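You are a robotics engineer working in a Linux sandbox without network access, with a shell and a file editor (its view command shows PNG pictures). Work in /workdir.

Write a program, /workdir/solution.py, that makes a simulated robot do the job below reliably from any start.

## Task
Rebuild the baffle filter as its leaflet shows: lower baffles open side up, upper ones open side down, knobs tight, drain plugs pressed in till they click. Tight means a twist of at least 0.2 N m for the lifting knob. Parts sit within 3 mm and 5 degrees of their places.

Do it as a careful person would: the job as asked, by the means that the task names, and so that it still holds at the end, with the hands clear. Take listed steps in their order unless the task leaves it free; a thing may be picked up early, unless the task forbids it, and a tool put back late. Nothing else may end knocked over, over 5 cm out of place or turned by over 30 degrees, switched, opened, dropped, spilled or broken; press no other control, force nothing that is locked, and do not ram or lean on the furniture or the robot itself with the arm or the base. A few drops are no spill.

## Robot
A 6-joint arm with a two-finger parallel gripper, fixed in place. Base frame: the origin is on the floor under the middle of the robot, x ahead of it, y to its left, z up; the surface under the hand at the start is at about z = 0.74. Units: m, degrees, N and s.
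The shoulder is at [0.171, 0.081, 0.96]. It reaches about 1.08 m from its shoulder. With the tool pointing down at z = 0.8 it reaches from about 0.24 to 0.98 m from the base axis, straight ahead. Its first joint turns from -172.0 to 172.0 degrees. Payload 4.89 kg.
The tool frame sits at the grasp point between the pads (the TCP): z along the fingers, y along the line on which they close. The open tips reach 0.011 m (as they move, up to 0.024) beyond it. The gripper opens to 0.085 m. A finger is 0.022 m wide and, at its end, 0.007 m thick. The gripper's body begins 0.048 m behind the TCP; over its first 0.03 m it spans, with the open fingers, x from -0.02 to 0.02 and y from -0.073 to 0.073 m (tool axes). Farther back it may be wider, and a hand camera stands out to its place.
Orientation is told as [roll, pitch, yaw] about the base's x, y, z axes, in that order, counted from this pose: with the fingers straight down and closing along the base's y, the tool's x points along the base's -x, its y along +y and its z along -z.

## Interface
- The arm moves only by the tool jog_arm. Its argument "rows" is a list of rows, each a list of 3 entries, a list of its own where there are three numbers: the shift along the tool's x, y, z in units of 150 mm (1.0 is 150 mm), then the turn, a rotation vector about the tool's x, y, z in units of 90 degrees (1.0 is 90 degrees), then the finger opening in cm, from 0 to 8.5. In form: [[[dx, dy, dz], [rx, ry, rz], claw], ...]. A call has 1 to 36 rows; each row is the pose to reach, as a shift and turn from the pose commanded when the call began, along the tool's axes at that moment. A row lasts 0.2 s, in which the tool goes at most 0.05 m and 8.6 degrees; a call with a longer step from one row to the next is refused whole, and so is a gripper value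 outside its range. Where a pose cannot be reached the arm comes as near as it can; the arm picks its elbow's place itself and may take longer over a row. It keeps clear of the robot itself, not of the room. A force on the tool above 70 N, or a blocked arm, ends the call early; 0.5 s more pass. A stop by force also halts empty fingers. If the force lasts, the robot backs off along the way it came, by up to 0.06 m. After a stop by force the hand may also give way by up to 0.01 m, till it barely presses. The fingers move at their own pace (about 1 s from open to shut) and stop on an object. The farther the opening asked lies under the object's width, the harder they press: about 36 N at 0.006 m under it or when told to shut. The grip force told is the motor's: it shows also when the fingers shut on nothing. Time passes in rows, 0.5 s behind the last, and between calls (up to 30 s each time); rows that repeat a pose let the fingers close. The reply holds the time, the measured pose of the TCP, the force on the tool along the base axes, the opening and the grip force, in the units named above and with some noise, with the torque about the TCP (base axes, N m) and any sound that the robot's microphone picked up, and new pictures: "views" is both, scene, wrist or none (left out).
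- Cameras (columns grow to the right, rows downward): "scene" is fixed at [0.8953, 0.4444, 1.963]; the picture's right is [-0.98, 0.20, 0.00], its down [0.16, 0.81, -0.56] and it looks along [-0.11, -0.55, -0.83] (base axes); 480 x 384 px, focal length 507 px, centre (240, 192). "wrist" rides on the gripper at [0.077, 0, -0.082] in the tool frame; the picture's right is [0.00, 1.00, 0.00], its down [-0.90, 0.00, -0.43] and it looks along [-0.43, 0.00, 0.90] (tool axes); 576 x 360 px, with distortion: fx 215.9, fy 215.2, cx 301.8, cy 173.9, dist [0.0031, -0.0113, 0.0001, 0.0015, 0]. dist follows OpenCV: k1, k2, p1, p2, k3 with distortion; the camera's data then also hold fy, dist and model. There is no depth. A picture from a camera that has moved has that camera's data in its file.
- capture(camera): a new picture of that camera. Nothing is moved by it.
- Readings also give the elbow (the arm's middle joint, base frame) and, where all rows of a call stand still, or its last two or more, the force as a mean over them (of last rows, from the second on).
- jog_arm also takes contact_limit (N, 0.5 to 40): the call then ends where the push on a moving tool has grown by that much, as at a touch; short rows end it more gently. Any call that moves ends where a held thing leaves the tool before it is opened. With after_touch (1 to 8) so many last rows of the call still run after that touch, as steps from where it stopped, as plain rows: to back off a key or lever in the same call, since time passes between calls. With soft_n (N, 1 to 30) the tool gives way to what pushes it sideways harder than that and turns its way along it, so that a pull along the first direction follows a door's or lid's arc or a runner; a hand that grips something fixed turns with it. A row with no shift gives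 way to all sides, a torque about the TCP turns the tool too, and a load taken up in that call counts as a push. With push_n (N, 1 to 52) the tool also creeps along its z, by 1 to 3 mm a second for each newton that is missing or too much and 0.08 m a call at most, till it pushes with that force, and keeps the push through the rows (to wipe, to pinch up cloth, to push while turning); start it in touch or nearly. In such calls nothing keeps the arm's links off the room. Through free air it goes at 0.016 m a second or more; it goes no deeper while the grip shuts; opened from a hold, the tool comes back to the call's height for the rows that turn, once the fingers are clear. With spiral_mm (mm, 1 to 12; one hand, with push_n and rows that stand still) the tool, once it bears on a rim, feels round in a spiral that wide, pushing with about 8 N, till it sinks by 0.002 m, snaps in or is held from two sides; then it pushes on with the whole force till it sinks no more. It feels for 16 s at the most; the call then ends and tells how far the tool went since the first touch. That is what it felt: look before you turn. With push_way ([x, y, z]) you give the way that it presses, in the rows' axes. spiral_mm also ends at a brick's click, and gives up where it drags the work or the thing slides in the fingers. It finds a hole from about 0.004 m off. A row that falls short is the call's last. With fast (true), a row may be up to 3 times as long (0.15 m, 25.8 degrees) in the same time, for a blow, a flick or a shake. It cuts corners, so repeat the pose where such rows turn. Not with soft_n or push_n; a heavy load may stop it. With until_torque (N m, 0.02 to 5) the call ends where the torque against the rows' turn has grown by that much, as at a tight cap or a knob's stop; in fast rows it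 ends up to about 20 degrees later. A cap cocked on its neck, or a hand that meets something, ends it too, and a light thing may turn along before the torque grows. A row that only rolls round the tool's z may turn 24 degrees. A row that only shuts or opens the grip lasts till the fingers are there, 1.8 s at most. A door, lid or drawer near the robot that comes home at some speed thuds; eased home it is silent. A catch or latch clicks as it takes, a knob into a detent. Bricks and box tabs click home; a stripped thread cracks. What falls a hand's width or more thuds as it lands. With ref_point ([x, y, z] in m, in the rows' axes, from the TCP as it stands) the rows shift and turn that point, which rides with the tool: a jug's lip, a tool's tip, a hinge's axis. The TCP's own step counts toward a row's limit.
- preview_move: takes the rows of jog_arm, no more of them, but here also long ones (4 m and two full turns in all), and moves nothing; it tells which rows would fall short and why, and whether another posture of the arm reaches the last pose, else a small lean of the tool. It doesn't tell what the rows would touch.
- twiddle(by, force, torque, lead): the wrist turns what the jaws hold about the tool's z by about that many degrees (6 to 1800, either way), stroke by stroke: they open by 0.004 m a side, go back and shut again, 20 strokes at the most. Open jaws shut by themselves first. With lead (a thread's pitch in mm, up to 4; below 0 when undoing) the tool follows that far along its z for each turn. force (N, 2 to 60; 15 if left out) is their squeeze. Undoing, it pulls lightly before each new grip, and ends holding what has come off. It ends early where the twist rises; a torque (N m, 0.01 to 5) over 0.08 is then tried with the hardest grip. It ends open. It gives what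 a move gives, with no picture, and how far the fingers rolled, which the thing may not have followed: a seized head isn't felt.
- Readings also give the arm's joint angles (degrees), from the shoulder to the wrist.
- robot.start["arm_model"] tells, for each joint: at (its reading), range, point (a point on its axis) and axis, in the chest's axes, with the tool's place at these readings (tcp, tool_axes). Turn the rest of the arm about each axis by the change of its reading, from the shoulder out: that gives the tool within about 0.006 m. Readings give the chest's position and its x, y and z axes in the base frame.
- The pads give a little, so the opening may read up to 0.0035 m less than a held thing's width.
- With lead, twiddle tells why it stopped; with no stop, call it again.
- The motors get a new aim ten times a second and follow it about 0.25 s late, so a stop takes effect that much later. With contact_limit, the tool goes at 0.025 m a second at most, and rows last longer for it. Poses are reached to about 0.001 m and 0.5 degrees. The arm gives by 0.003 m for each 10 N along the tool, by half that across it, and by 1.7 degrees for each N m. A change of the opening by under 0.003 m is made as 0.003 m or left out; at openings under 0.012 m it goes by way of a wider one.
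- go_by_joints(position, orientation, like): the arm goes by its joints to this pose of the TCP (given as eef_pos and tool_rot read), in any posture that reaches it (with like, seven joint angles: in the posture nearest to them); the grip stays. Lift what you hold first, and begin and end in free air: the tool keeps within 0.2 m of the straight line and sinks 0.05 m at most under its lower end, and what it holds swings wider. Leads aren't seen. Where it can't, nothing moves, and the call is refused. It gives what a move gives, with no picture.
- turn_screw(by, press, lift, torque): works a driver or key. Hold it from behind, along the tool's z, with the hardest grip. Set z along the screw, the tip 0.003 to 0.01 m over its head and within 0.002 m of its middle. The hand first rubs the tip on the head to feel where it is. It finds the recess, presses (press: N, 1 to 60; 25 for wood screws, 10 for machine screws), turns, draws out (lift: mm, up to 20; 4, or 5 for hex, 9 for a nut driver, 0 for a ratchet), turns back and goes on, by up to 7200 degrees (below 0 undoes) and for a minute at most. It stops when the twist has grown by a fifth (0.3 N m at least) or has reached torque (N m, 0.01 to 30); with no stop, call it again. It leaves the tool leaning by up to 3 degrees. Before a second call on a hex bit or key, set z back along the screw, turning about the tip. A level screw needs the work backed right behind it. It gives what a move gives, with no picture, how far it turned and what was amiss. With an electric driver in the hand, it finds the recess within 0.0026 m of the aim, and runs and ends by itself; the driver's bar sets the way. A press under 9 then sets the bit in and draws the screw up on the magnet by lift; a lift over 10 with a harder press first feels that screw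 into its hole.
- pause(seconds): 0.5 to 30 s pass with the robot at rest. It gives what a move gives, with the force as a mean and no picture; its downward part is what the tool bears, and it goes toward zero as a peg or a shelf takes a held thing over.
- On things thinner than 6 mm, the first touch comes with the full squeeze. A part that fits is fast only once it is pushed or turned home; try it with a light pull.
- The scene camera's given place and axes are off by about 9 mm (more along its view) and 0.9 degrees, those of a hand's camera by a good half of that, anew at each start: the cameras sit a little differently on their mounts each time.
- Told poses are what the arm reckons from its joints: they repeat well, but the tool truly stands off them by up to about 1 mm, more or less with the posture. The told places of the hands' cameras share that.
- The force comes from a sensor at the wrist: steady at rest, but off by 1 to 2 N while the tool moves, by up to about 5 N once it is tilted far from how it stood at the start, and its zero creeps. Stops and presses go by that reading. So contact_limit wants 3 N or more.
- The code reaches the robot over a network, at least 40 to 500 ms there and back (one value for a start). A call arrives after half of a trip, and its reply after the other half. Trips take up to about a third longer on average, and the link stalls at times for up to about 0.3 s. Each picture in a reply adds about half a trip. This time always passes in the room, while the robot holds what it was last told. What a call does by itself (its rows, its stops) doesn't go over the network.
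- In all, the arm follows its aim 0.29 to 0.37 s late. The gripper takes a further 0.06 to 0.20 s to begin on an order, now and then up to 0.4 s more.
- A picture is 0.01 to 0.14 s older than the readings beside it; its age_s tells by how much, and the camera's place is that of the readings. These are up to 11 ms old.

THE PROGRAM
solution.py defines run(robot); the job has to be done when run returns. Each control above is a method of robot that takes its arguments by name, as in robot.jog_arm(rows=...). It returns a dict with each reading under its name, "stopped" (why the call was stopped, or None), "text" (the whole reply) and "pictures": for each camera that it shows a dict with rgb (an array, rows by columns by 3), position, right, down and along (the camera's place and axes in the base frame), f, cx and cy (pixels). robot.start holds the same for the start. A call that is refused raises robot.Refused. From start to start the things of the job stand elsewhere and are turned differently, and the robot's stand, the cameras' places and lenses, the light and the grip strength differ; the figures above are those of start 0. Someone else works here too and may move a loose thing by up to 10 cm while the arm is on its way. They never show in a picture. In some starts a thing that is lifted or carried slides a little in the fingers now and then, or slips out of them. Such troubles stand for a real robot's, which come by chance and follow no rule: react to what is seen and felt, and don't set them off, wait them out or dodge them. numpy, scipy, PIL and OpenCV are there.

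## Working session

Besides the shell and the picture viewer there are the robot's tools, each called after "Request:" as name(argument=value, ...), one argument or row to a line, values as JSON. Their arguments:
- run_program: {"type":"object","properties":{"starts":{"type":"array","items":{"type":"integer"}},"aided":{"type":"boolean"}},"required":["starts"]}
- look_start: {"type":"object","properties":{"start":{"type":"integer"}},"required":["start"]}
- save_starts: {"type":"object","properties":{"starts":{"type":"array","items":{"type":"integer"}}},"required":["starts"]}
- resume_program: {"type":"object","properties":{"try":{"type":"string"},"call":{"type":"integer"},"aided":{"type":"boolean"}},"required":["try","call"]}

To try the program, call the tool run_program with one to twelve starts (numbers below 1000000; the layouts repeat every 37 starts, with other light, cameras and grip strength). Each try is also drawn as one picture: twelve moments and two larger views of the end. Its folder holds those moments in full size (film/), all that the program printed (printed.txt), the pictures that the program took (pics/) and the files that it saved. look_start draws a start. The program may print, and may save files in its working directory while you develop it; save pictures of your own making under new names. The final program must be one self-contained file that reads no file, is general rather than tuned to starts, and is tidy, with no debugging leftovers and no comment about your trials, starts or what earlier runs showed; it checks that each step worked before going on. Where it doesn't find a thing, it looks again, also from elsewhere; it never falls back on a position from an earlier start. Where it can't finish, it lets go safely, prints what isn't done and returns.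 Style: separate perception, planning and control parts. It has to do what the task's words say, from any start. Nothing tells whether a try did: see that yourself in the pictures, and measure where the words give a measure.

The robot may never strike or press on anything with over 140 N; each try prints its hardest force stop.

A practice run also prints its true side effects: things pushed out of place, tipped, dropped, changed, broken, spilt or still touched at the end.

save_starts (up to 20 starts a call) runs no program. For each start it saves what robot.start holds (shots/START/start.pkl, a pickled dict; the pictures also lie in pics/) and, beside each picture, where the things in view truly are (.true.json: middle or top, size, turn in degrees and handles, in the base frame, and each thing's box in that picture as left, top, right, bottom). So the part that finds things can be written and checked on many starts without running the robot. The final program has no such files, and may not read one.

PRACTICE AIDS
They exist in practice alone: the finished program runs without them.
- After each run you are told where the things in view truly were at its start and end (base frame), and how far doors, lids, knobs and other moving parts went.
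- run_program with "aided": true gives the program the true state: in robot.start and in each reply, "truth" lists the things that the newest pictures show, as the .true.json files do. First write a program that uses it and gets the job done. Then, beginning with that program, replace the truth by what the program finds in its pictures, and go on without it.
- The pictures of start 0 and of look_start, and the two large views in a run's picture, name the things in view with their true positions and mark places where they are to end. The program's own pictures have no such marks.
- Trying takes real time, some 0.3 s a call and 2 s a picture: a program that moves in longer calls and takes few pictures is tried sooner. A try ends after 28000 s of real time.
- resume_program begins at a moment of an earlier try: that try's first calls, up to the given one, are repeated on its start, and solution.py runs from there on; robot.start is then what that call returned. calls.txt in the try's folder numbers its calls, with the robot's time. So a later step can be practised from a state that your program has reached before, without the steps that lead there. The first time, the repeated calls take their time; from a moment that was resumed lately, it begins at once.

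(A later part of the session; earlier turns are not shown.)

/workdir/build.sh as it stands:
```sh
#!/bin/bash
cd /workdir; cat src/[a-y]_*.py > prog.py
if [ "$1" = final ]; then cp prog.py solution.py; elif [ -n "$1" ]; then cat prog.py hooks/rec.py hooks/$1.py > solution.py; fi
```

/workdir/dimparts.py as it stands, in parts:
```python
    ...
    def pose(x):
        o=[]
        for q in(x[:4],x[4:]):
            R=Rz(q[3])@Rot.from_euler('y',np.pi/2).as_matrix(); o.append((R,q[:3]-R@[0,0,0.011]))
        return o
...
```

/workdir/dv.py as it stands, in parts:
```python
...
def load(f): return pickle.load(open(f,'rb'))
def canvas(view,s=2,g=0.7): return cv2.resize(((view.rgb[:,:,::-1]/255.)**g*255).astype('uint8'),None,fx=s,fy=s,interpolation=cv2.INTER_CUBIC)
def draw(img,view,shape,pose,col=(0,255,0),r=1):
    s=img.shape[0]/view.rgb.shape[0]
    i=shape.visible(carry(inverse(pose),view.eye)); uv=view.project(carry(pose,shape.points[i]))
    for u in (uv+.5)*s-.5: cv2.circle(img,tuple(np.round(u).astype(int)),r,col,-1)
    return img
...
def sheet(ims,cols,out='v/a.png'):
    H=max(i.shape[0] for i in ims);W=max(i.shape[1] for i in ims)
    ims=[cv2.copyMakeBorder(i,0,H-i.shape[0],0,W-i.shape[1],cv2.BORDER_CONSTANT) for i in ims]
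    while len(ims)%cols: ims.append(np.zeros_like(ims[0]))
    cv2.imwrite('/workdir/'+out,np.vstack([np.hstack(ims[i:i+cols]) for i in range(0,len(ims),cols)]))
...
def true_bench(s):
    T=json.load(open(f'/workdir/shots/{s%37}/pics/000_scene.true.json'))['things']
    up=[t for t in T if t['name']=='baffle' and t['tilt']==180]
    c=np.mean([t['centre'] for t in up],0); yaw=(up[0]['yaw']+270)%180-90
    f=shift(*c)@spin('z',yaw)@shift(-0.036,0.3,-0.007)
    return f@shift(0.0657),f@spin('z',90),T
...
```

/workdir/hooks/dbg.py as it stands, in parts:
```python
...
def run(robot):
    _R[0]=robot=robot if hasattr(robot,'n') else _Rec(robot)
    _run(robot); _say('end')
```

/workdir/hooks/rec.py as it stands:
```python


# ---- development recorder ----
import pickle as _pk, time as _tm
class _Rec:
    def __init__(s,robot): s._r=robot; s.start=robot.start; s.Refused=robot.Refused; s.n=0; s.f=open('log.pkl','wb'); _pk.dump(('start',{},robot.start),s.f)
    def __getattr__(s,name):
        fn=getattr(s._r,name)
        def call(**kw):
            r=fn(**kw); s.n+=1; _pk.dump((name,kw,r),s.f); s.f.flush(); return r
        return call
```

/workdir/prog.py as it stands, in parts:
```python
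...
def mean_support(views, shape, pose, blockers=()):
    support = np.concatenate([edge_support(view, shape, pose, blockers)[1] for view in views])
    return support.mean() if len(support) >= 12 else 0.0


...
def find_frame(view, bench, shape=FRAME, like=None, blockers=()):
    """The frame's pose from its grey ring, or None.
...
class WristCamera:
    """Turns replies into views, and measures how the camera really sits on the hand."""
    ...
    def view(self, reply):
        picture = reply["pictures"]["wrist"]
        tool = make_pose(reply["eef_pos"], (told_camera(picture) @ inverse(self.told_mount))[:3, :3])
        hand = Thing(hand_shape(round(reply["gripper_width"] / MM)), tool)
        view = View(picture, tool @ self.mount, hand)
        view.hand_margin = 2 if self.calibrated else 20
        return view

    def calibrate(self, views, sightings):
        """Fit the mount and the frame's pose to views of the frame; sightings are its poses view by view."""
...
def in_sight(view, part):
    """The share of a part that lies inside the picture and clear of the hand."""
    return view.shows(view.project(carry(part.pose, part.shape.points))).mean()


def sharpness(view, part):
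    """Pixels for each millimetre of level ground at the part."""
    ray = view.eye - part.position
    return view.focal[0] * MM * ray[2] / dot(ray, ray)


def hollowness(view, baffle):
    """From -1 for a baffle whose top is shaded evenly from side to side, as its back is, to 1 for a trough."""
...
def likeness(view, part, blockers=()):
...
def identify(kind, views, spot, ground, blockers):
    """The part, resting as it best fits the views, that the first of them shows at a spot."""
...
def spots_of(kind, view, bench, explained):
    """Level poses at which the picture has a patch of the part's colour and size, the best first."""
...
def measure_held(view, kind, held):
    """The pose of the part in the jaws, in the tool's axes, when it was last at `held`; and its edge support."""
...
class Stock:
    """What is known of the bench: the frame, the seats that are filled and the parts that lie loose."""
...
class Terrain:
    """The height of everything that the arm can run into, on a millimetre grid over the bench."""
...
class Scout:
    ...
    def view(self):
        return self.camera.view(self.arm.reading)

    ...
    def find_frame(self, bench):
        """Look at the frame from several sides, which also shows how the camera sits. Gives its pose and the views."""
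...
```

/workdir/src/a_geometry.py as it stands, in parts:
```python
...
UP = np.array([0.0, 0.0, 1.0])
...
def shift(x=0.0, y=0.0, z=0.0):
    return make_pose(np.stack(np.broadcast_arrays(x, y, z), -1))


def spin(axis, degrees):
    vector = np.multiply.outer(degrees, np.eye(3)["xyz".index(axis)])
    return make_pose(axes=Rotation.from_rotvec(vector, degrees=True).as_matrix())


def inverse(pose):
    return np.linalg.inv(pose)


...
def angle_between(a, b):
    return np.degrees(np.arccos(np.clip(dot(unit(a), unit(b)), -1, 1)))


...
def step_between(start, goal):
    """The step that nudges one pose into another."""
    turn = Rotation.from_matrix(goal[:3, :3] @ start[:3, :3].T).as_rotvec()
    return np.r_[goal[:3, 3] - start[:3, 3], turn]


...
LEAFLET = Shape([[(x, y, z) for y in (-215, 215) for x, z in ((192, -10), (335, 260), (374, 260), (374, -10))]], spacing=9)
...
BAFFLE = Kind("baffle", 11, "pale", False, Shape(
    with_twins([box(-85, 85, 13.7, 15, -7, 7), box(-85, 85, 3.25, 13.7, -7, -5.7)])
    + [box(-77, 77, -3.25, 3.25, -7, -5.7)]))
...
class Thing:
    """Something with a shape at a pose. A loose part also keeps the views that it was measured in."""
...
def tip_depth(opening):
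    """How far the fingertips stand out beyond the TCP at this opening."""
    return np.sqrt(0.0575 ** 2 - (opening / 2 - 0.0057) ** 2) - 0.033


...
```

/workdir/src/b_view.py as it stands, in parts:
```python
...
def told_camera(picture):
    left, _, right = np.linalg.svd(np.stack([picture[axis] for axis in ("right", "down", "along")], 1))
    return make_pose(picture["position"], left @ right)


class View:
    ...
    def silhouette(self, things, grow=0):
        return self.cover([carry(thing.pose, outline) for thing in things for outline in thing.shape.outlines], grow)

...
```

```bash
cd /workdir && cut -c1-420 runs/011_start5/trace.txt | head -60
```

```text
[<function Robot.__getattr__.<locals>.call at 0x7fde47707920> t24] survey keeper[831, 146, 755]/0 keeper[768, 146, 755]/0 knob[811, -42, 768]/0 baffle[714, 445, 757]/0 baffle[596, 445, 757]/0 baffle[775, 445, 757]/0 baffle[658, 512, 757]/0 baffle[535, 445, 757]/0 baffle[655, -155, 757]/180 baffle[715, -155, 757]/180 knob[756, -306, 758]/4 drain [664, -305, 748]/89 drain [845, -295, 758]/90 frame [619.1, 145.5, 750.0]
[<function Robot.__getattr__.<locals>.call at 0x7fde477079c0> t32] approach lower baffle 1 baffle[535, 445, 757]/0 lean 0>0 w30+16 cost 1.5
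[<function Robot.__getattr__.<locals>.call at 0x7fde477079c0> t37] feel False left [-0.0, -0.2, -0.6] F[0.4, 0.6, 0.0]
[<function Robot.__getattr__.<locals>.call at 0x7fde477079c0> t39] pick w 30.0 d[0.3, 0.0, 0.6] r[0.0, 0.0, 0.0]
[<function Robot.__getattr__.<locals>.call at 0x7fde47706fc0> t42] measure_held d[0.2, 0.2, -0.2] r[-2.9, -0.4, -0.2] s0.66
[<function Robot.__getattr__.<locals>.call at 0x7fde47706fc0> t42] frame True d[-0.4, -0.1, 0.0] r[-0.0, 0.0, -0.0] [0.75 0.75]
[<function Robot.__getattr__.<locals>.call at 0x7fde47707600> t46] feel True left [-0.9, -0.1, -0.8] F[0.2, 0.5, 1.0]
[<function Robot.__getattr__.<locals>.call at 0x7fde47707600> t50] frame True d[-0.1, -0.2, 0.0] r[0.0, 0.0, 0.0] [0.75 0.75]
[<function Robot.__getattr__.<locals>.call at 0x7fde47706660> t50] shows_seated True d[-0.1, -0.6, 0.2] r[-0.3, -0.9, 0.0] e0.77 c0.99
[<function Robot.__getattr__.<locals>.call at 0x7fde47706a20> t54] approach lower baffle 2 baffle[596, 445, 757]/0 lean 0>0 w30+16 cost 0.5
[<function Robot.__getattr__.<locals>.call at 0x7fde47706a20> t59] feel False left [-0.6, -0.3, -0.6] F[-0.3, 1.2, 0.5]
[<function Robot.__getattr__.<locals>.call at 0x7fde47706a20> t61] pick w 30.0 d[0.3, 0.0, 0.6] r[0.0, 0.0, 0.0]
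[<function Robot.__getattr__.<locals>.call at 0x7fde47707ec0> t64] measure_held d[0.3, 0.4, -4.2] r[0.7, 0.4, -0.2] s0.69
[<function Robot.__getattr__.<locals>.call at 0x7fde47707ec0> t64] frame True d[0.2, 0.3, 0.0] r[0.0, 0.0, 0.0] [0.78 0.78]
[<function Robot.__getattr__.<locals>.call at 0x7fde477067a0> t68] feel True left [0.4, 0.1, -7.1] F[-0.9, 0.6, 0.6]
[<function Robot.__getattr__.<locals>.call at 0x7fde477067a0> t70] measure_held d[0.1, 0.0, -0.4] r[-0.1, 0.0, 0.1] s0.71
[<function Robot.__getattr__.<locals>.call at 0x7fde477067a0> t70] frame True d[-0.0, -0.1, 0.0] r[0.0, 0.0, -0.0] [0.78 0.78]
[<function Robot.__getattr__.<locals>.call at 0x7fde47707880> t74] feel True left [0.1, 0.1, -7.3] F[0.0, 1.0, 0.5]
[<function Robot.__getattr__.<locals>.call at 0x7fde47707560> t77] measure_held d[0.0, -0.0, -0.2] r[-0.0, -0.1, 0.1] s0.70
[<function Robot.__getattr__.<locals>.call at 0x7fde47707560> t77] frame True d[0.1, 0.0, 0.0] r[0.0, 0.0, -0.0] [0.77 0.77]
[<function Robot.__getattr__.<locals>.call at 0x7fde47707740> t80] feel True left [-0.2, -0.1, -7.5] F[-0.4, 1.1, 0.1]
[<function Robot.__getattr__.<locals>.call at 0x7fde47707740> t83] measure_held d[-0.0, 0.0, -0.2] r[0.1, -0.1, 0.0] s0.70
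[<function Robot.__getattr__.<locals>.call at 0x7fde47707740> t83] frame True d[-0.1, 0.2, 0.0] r[0.0, 0.0, -0.0] [0.77 0.77]
[<function Robot.__getattr__.<locals>.call at 0x7fde47707c40> t85] feel True left [-0.2, -0.3, -27.4] F[-0.5, 0.8, -0.2]
[<function Robot.__getattr__.<locals>.call at 0x7fde477065c0> t88] measure_held d[-0.0, 0.0, -0.2] r[0.3, -1.3, -0.1] s0.72
[<function Robot.__getattr__.<locals>.call at 0x7fde477065c0> t88] frame True d[0.1, -0.0, 0.0] r[0.0, 0.0, 0.0] [0.78 0.78]
[<function Robot.__getattr__.<locals>.call at 0x7fde47707ec0> t92] feel True left [-0.5, 0.6, -7.4] F[-0.8, 0.5, 0.8]
[<function Robot.__getattr__.<locals>.call at 0x7fde47707ec0> t94] measure_held d[0.1, -0.0, -0.3] r[-0.2, -0.1, 0.1] s0.73
[<function Robot.__getattr__.<locals>.call at 0x7fde47707ec0> t94] frame True d[-0.0, -0.0, 0.0] r[0.0, 0.0, -0.0] [0.78 0.78]
[<function Robot.__getattr__.<locals>.call at 0x7fde477067a0> t98] feel True left [0.1, -0.8, -7.3] F[0.7, 3.2, 0.6]
[<function Robot.__getattr__.<locals>.call at 0x7fde477067a0> t99] insert RAISED Setback the lower baffle 2 does not go in
[<function Robot.__getattr__.<locals>.call at 0x7fde477067a0> t99] fit RAISED Setback the lower baffle 2 does not go in
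[<function Robot.__getattr__.<locals>.call at 0x7fde477071a0> t104] measure_held d[-0.4, 0.1, 0.2] r[-0.5, -0.8, 0.1] s0.77
[<function Robot.__getattr__.<locals>.call at 0x7fde477071a0> t106] feel True left [-1.0, -0.1, -8.6] F[-0.7, 0.5, 3.6]
[<function Robot.__getattr__.<locals>.call at 0x7fde47706de0> t114] approach RAISED Setback the baffle is not as it was seen
[<function Robot.__getattr__.<locals>.call at 0x7fde47706ac0> t119] approach lower baffle 2 baffle[715, 445, 757]/0 lean 0>0 w30+16 cost 0.6
[<function Robot.__getattr__.<locals>.call at 0x7fde47706ac0> t124] feel False left [0.2, -0.2, 1.7] F[-0.1, 0.8, 0.2]
[<function Robot.__getattr__.<locals>.call at 0x7fde47706ac0> t125] pick w 30.0 d[0.2, 0.0, -1.7] r[0.0, 0.0, 0.0]
[<function Robot.__getattr__.<locals>.call at 0x7fde477074c0> t128] measure_held d[3.4, 0.2, -2.0] r[-0.9, -2.0, -0.1] s0.45
[<function Robot.__getattr__.<locals>.call at 0x7fde477074c0> t128] frame True d[0.0, -0.0, 0.0] r[0.0, 0.0, 0.0] [0.78 0.78]
[<function Robot.__getattr__.<locals>.call at 0x7fde47707ba0> t131] feel True left [-0.5, -0.2, -22.3] F[-0.1, 1.0, -0.6]
[<function Robot.__getattr__.<locals>.call at 0x7fde47707ba0> t134] measure_held d[0.0, -0.1, 0.0] r[-0.8, -0.3, -0.2] s0.45
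[<function Robot.__getattr__.<locals>.call at 0x7fde47707ba0> t134] frame True d[-0.1, -0.2, 0.0] r[0.0, 0.0, -0.0] [0.78 0.78]
[<function Robot.__getattr__.<locals>.call at 0x7fde477079c0> t137] feel True left [0.1, -0.1, -19.7] F[-0.4, 0.7, -0.3]
[<function Robot.__getattr__.<locals>.call at 0x7fde47707ec0> t140] measure_held d[-0.4, -0.1, -0.2] r[-0.9, -0.6, -0.1] s0.43
[<function Robot.__getattr__.<locals>.call at 0x7fde47707ec0> t140] frame True d[-0.0, 0.2, 0.0] r[0.0, 0.0, 0.0] [0.79 0.79]
[<function Robot.__getattr__.<locals>.call at 0x7fde47706840> t142] feel True left [0.1, 0.3, -20.8] F[0.0, 1.8, -0.2]
[<function Robot.__getattr__.<locals>.call at 0x7fde47706840> t145] measure_held d[0.1, 0.1, -0.2] r[-0.9, 0.0, -0.1] s0.45
[<function Robot.__getattr__.<locals>.call at 0x7fde47706840> t145] frame True d[0.0, -0.0, 0.0] r[0.0, 0.0, -0.0] [0.79 0.79]
[<function Robot.__getattr__.<locals>.call at 0x7fde477072e0> t148] feel True left [-0.7, -0.0, -19.5] F[-0.8, 1.1, -0.4]
[<function Robot.__getattr__.<locals>.call at 0x7fde47706de0> t151] measure_held d[0.8, -0.0, -0.2] r[-0.3, 1.0, -0.0] s0.48
[<function Robot.__getattr__.<locals>.call at 0x7fde47706de0> t151] frame True d[-0.1, 0.1, 0.0] r[0.0, 0.0, 0.0] [0.78 0.78]
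[<function Robot.__getattr__.<locals>.call at 0x7fde477074c0> t154] feel True left [0.2, 0.1, -17.2] F[0.4, 1.2, -0.8]
[<function Robot.__getattr__.<locals>.call at 0x7fde477074c0> t157] measure_held d[-0.3, -0.0, -0.2] r[-0.1, -0.5, 0.3] s0.43
[<function Robot.__getattr__.<locals>.call at 0x7fde477074c0> t157] frame True d[0.0, -0.1, 0.0] r[0.0, 0.0, -0.0] [0.78 0.78]
[<function Robot.__getattr__.<locals>.call at 0x7fde47707ba0> t160] feel True left [-0.3, 0.2, -15.2] F[-0.7, 0.6, -0.5]
[<function Robot.__getattr__.<locals>.call at 0x7fde47707ba0> t161] insert RAISED Setback the lower baffle 2 does not go in
[<function Robot.__getattr__.<locals>.call at 0x7fde47707ba0> t161] fit RAISED Setback the lower baffle 2 does not go in
[<function Robot.__getattr__.<locals>.call at 0x7fde47707ba0> t162] free_hand RAISED Stuck there is no room to put the baffle down
[<function Robot.__getattr__.<locals>.call at 0x7fde47707920> t164] end
```

View /workdir/runs/011_start5/film.png

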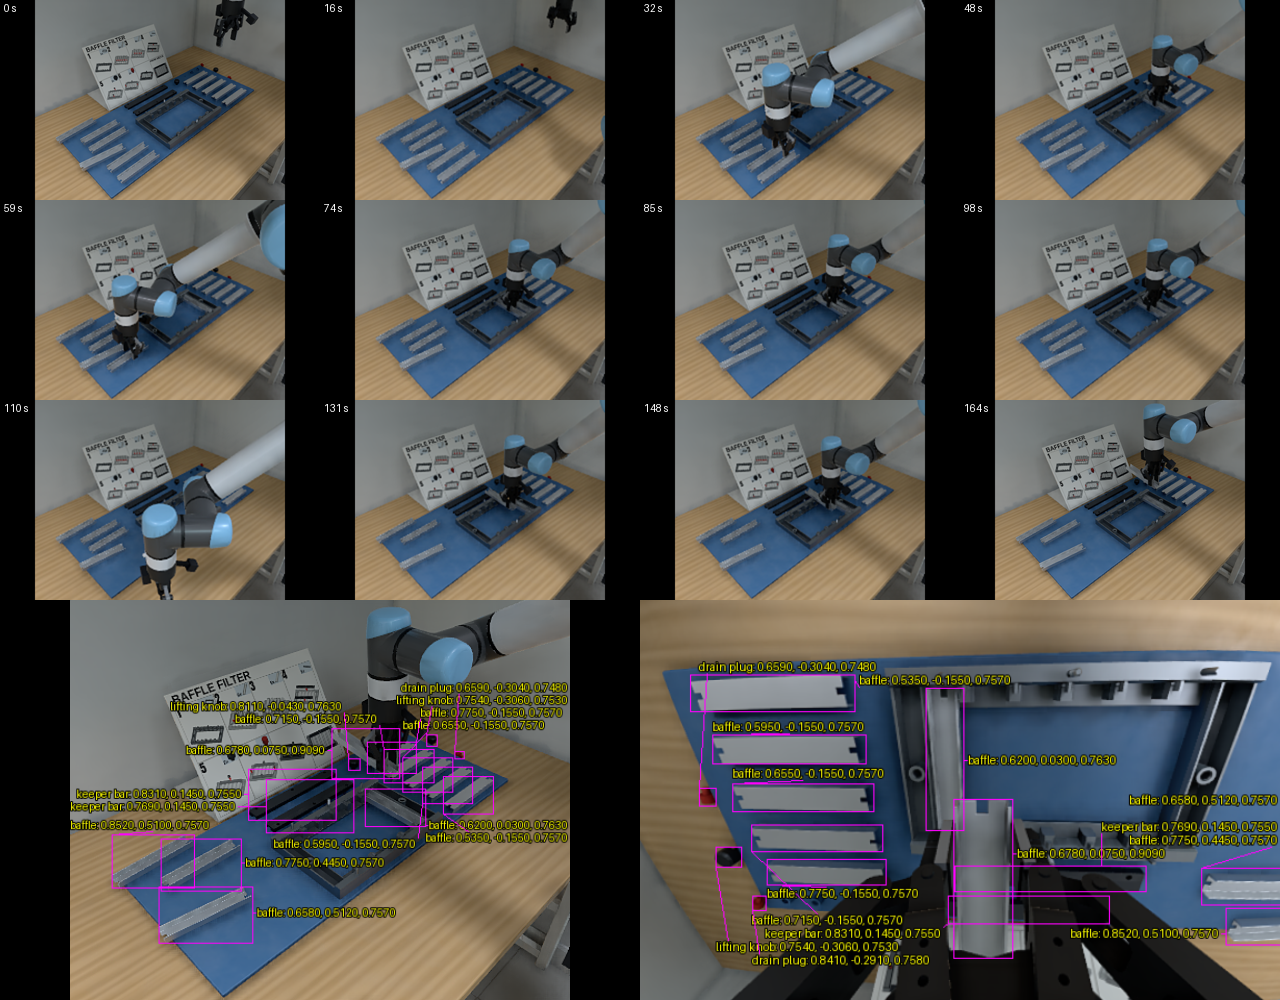

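```bash
cd /workdir && ls runs/011_start5 runs/011_start5/pics | head -30; head -c 600 runs/011_start5/calls.txt; sed -n 8,22p runs/011_start5/calls.txt | cut -c1-200; cat runs/011_start5/pics/010_wrist.json | tr -d ' \n' | head -c 700; sed -i "s/robot if hasattr(robot,'n') else _Rec(robot)/_Rec(robot)/" hooks/dbg.py
```

```text
runs/011_start5:
calls.txt
film
film.png
pics
printed.txt
solution.py
trace.txt

runs/011_start5/pics:
000_scene.json
000_scene.png
000_wrist.json
000_wrist.png
001_wrist.json
001_wrist.png
002_wrist.json
002_wrist.png
004_wrist.json
004_wrist.png
005_wrist.json
005_wrist.png
007_wrist.json
007_wrist.png
008_wrist.json
008_wrist.png
010_wrist.json
010_wrist.png
011_wrist.json
011_wrist.png
1 3.9 s jog_arm
2 7.6 s jog_arm
3 11.3 s jog_arm
4 15.8 s jog_arm
5 18.2 s jog_arm
6 21.1 s jog_arm
7 24.0 s jog_arm
8 31.6 s jog_arm
9 37.1 s jog_arm
10 38.9 s jog_arm
11 42.2 s jog_arm
12 45.9 s jog_arm
13 46.9 s jog_arm
14 48.1 s jog_arm
15 50.3 s jog_arm
16 53.8 s jog_arm
17 59.2 s jog_arm
18 60.8 s jog_arm
19 63.9 s jog_arm
20 67.5 s jog_arm
21 68.7 s jog_arm
22 70.3 s jog_arm
23 73.7 s jog_arm
24 74.9 s jog_arm
25 76.6 s jog_arm
26 80.1 s jog_arm
27 81.2 s jog_arm
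28 82.9 s jog_arm
29 85.3 s jog_arm
30 86.5 s jog_arm
31 88.2 s jog_arm
32 91.6 s jog_arm
33 92.9 s jog_arm
34 94.5 s jog_arm8 31.6 s jog_arm
9 37.1 s jog_arm
10 38.9 s jog_arm
11 42.2 s jog_arm
12 45.9 s jog_arm
13 46.9 s jog_arm
14 48.1 s jog_arm
15 50.3 s jog_arm
16 53.8 s jog_arm
17 59.2 s jog_arm
18 60.8 s jog_arm
19 63.9 s jog_arm
20 67.5 s jog_arm
21 68.7 s jog_arm
22 70.3 s jog_arm
{"position":[0.6974,0.4386,1.097],"right":[-1.0,0.0032,-0.0034],"down":[0.0024,0.9727,0.2318],"along":[0.0041,0.2318,-0.9727],"f":215.9,"cx":301.8,"cy":173.9,"fy":215.2,"dist":[0.0031,-0.0113,0.0001,0.0015,0],"model":"radial","age_s":0.049}
```

```bash
cd /workdir && ls runs/011_start5/pics/*.png | xargs -n1 basename | tr '\n' ' '; python3 - <<'EOF'
import cv2,glob,numpy as np
fs=sorted(glob.glob('runs/011_start5/pics/*_wrist.png'))
ims=[cv2.imread(fs[i]) for i in (9,12,18,19,20,21,22,23,27)]
cv2.imwrite('v/a.png',np.vstack([np.hstack(ims[i:i+3]) for i in (0,3,6)]))
EOF
```

```text
000_scene.png 000_wrist.png 001_wrist.png 002_wrist.png 004_wrist.png 005_wrist.png 007_wrist.png 008_wrist.png 010_wrist.png 011_wrist.png 016_wrist.png 022_wrist.png 023_wrist.png 028_wrist.png 032_wrist.png 036_wrist.png 040_wrist.png 044_wrist.png 048_wrist.png 053_wrist.png 057_wrist.png 059_wrist.png 062_wrist.png 066_wrist.png 070_wrist.png 073_wrist.png 077_wrist.png 081_wrist.png 084_wrist.png 
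```

View /workdir/v/a.png

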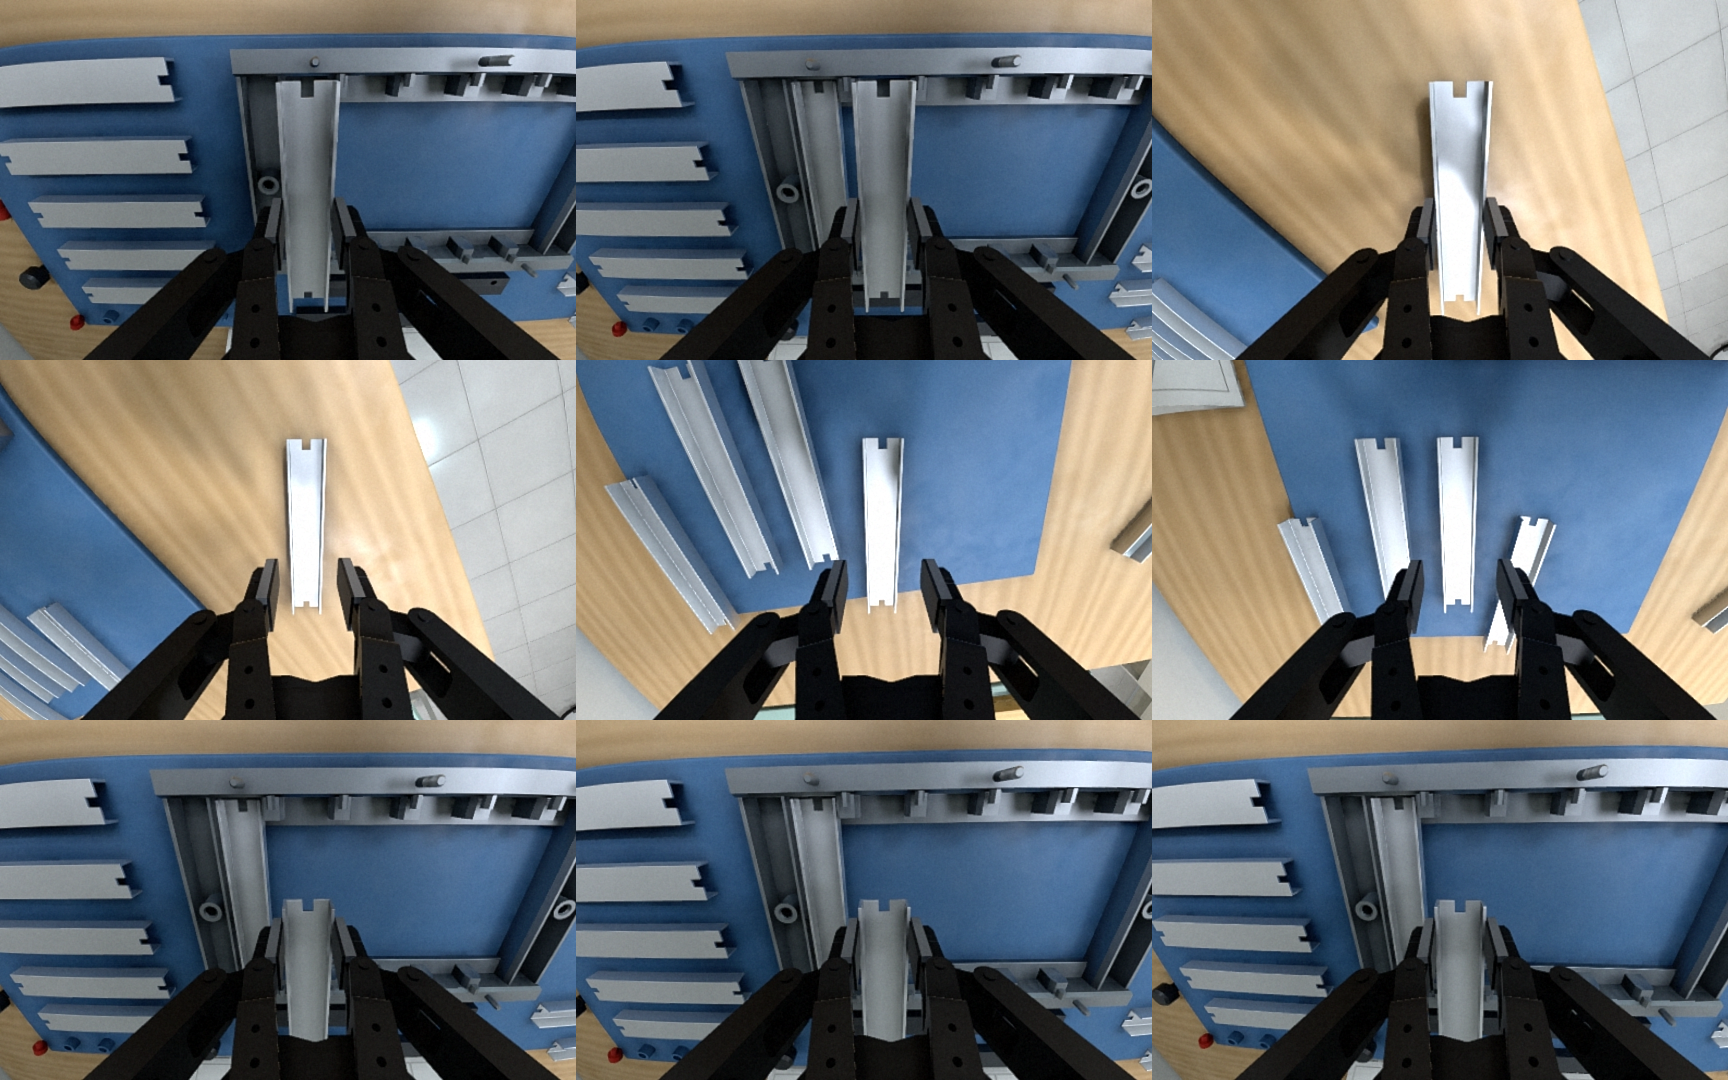

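```bash
cd /workdir && export OMP_NUM_THREADS=1 OPENBLAS_NUM_THREADS=1 && cat > tq.py <<'EOF'
from dv import *
r0=load('shots/5/start.pkl'); cam=WristCamera(r0)
fs=sorted(glob.glob('runs/011_start5/pics/*_wrist.png'))
def reply(i,w):
    p=json.load(open(fs[i][:-3]+'json')); p['rgb']=cv2.imread(fs[i])[:,:,::-1].copy()
    t=told_camera(p)@inverse(cam.told_mount)
    return dict(pictures=dict(wrist=p),eef_pos=t[:3,3],gripper_width=w)
bench,frame,T=true_bench(5)
V=[cam.view(reply(i,.085)) for i in range(4)]; F=[find_frame(v,bench) for v in V]; ok=[i for i in range(4) if F[i] is not None]
fr=cam.calibrate([V[i] for i in ok],[F[i] for i in ok]); print(ok,fr[:3,3])
pickle.dump((cam,bench,fr,[reply(i,.085) for i in range(len(fs))]),open('v/r11.pkl','wb'))
held=shift(-0.01,0,tip_depth(.03))@spin('x',180)
ims=[]
for i in (9,12,18):
    v=cam.view(reply(i,.03)); t=v.hand.pose
    h,s=measure_held(v,BAFFLE,held); print(i,step_between(held,h)*(1000,1000,1000,57,57,57),s, mean_support([v],BAFFLE.shape,t@held))
    for hh in (held,h):
        im=canvas(v,4); draw(im,v,BAFFLE.shape,t@hh,r=1); ims.append(im[280:1300,1080:1420])
sheet(ims,6)
EOF
./build.sh; python3 tq.py
```

```text
[0, 1, 2, 3] [0.6188 0.1464 0.7499]
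9 [ 0.337   0.1729  0.0001  1.4634 -0.9056  0.0221] 0.6293775307928339 0.541722621822156
12 [ 0.4086  0.2325  0.073   1.2602 -1.0031 -0.043 ] 0.6270030828870985 0.5380316047463037
18 [-0.015   0.2023  0.2224  0.5139 -1.3731  0.012 ] 0.7135992302120873 0.6506625779669102
```

View /workdir/v/a.png

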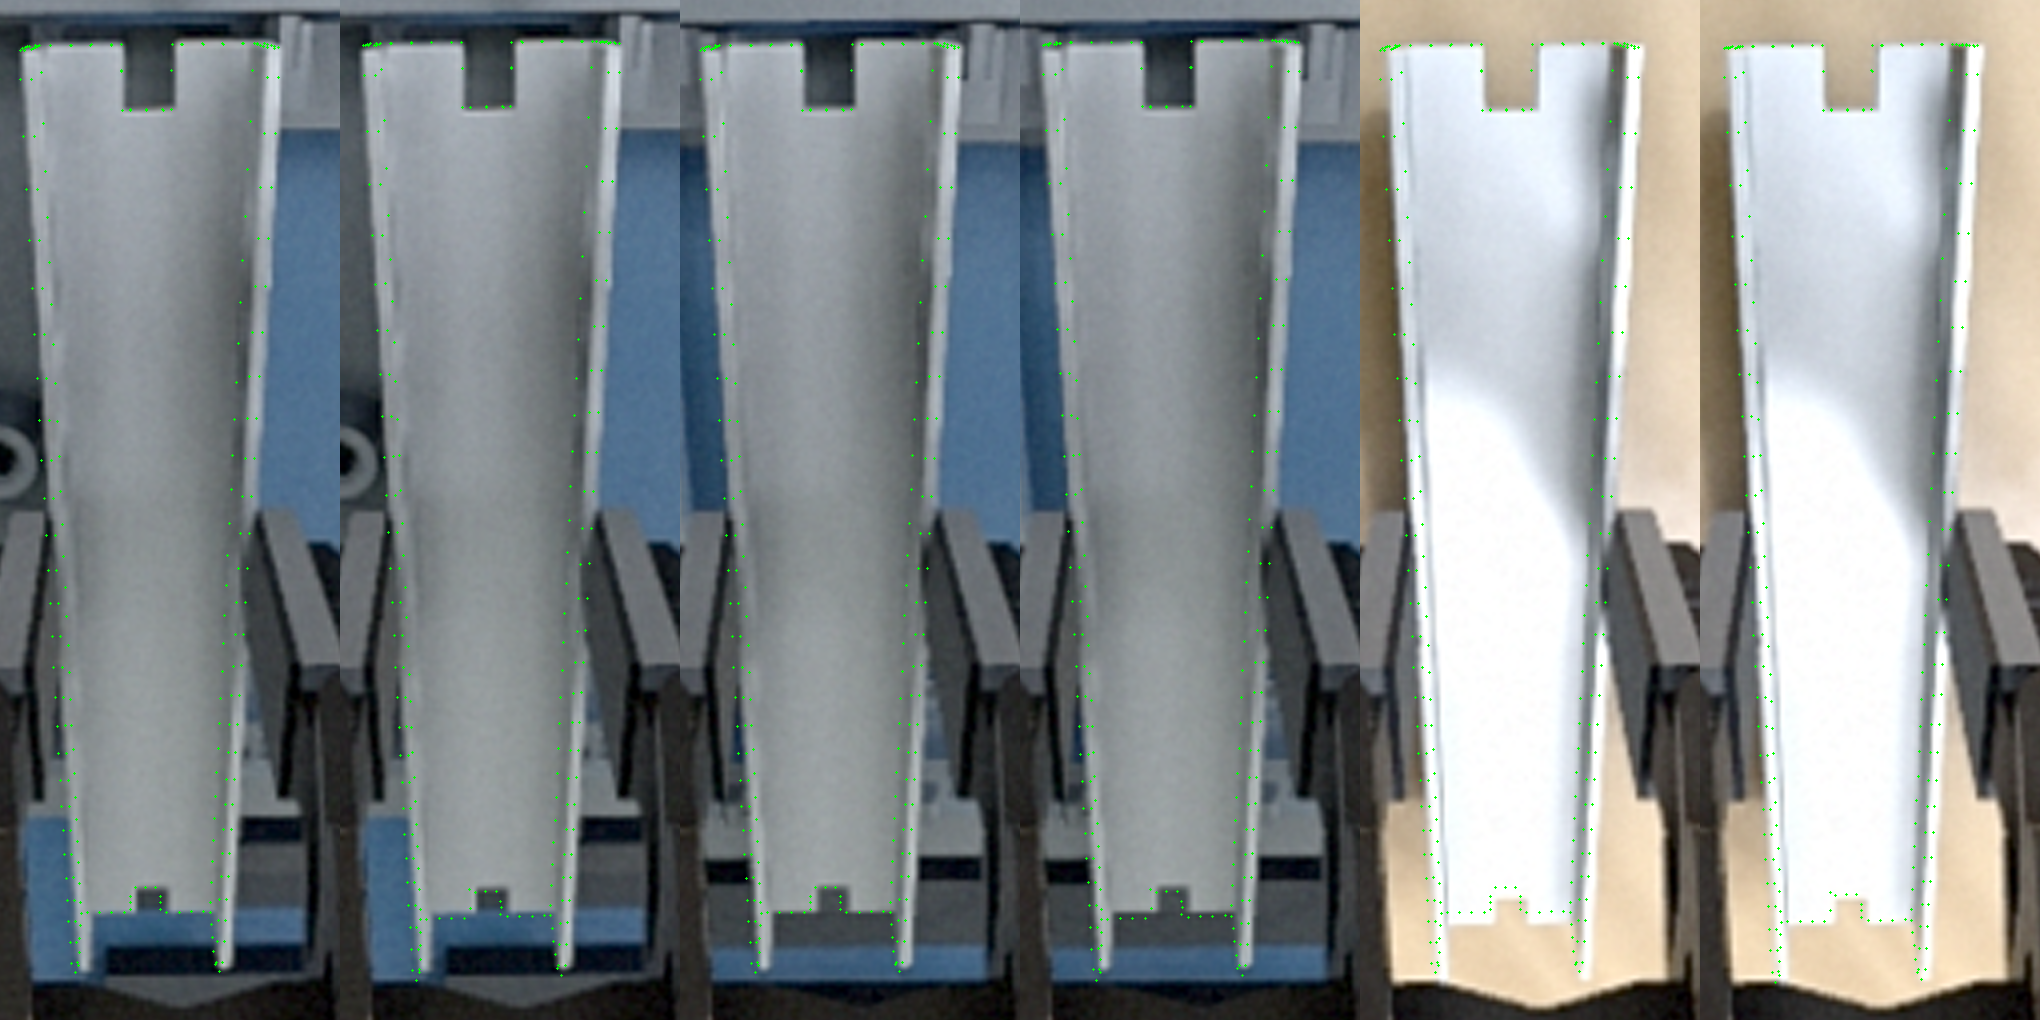

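```bash
cd /workdir && export OMP_NUM_THREADS=1 OPENBLAS_NUM_THREADS=1 && cat > tq.py <<'EOF'
from dv import *
cam,bench,fr,R=load('v/r11.pkl'); st=Stock(bench,fr); ims=[]; g=Terrain(bench,st.assembly)
for i in (4,5,7,20):
    if i==20: R[i]['gripper_width']=.046
    v=cam.view(R[i]); im=canvas(v,1.5,1); ex=v.silhouette([Thing(LEAFLET,bench),st.frame],1)
    for spot in spots_of(BAFFLE,v,bench,ex):
        p=identify(BAFFLE,[v],spot,g,st.assembly); l=likeness(v,p,st.assembly)
        print(i,np.round(p.position*1000),round(angle_between(p.pose[:3,2],UP)),np.round(l,2),'sight',round(in_sight(v,p),2),'sharp',round(sharpness(v,p),2),'hollow',round(hollowness(v,p),2))
        draw(im,v,p.shape,p.pose,r=0)
    ims+=[im,cv2.resize((np.dstack([v.pale]*3)*255).astype('uint8'),im.shape[1::-1])[:,:]]
sheet([ims[i] for i in (0,2,4,6,3,5)],2)
EOF
python3 tq.py
```

```text
4 [ 250. -288.  747.] 180 [143.12   0.27   0.93] sight 0.97 sharp 0.25 hollow -1.0
5 [ 655. -154.  757.] 180 [500.45   0.91   0.99] sight 1.0 sharp 1.02 hollow -0.85
5 [ 715. -154.  757.] 180 [506.18   0.77   0.99] sight 1.0 sharp 0.96 hollow -1.0
5 [ 535. -154.  757.] 180 [457.9    0.92   0.99] sight 0.76 sharp 0.75 hollow -1.0
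5 [ 595. -154.  757.] 180 [411.63   0.79   0.99] sight 0.81 sharp 0.93 hollow -1.0
5 [ 775. -153.  757.] 180 [407.27   0.91   0.99] sight 0.67 sharp 0.79 hollow -0.69
7 [714. 446. 757.] 0 [216.09   0.6    0.96] sight 1.0 sharp 0.62 hollow 1.0
7 [596. 446. 757.] 0 [258.95   0.79   0.96] sight 1.0 sharp 0.57 hollow 1.0
7 [775. 446. 757.] 0 [228.94   0.64   0.96] sight 1.0 sharp 0.59 hollow 1.0
7 [658. 513. 757.] 0 [212.57   0.73   0.97] sight 1.0 sharp 0.58 hollow 0.62
7 [535. 446. 757.] 0 [252.08   0.76   0.95] sight 1.0 sharp 0.5 hollow 1.0
7 [852. 512. 757.] 1 [192.44   0.65   0.97] sight 0.77 sharp 0.5 hollow 1.0
20 [657. 513. 757.] 180 [494.12   0.81   0.95] sight 1.0 sharp 0.97 hollow -1.0
20 [775. 447. 757.] 0 [673.56   0.75   0.94] sight 0.94 sharp 0.81 hollow 1.0
20 [851. 512. 757.] 1 [437.18   0.69   0.96] sight 0.97 sharp 0.48 hollow 1.0
20 [715. 447. 757.] 0 [684.28   0.7    0.99] sight 0.7 sharp 1.06 hollow 1.0
20 [1016.  636.  755.] 90 [5.45 0.28 0.88] sight 0.79 sharp 0.18 hollow 1.0
```

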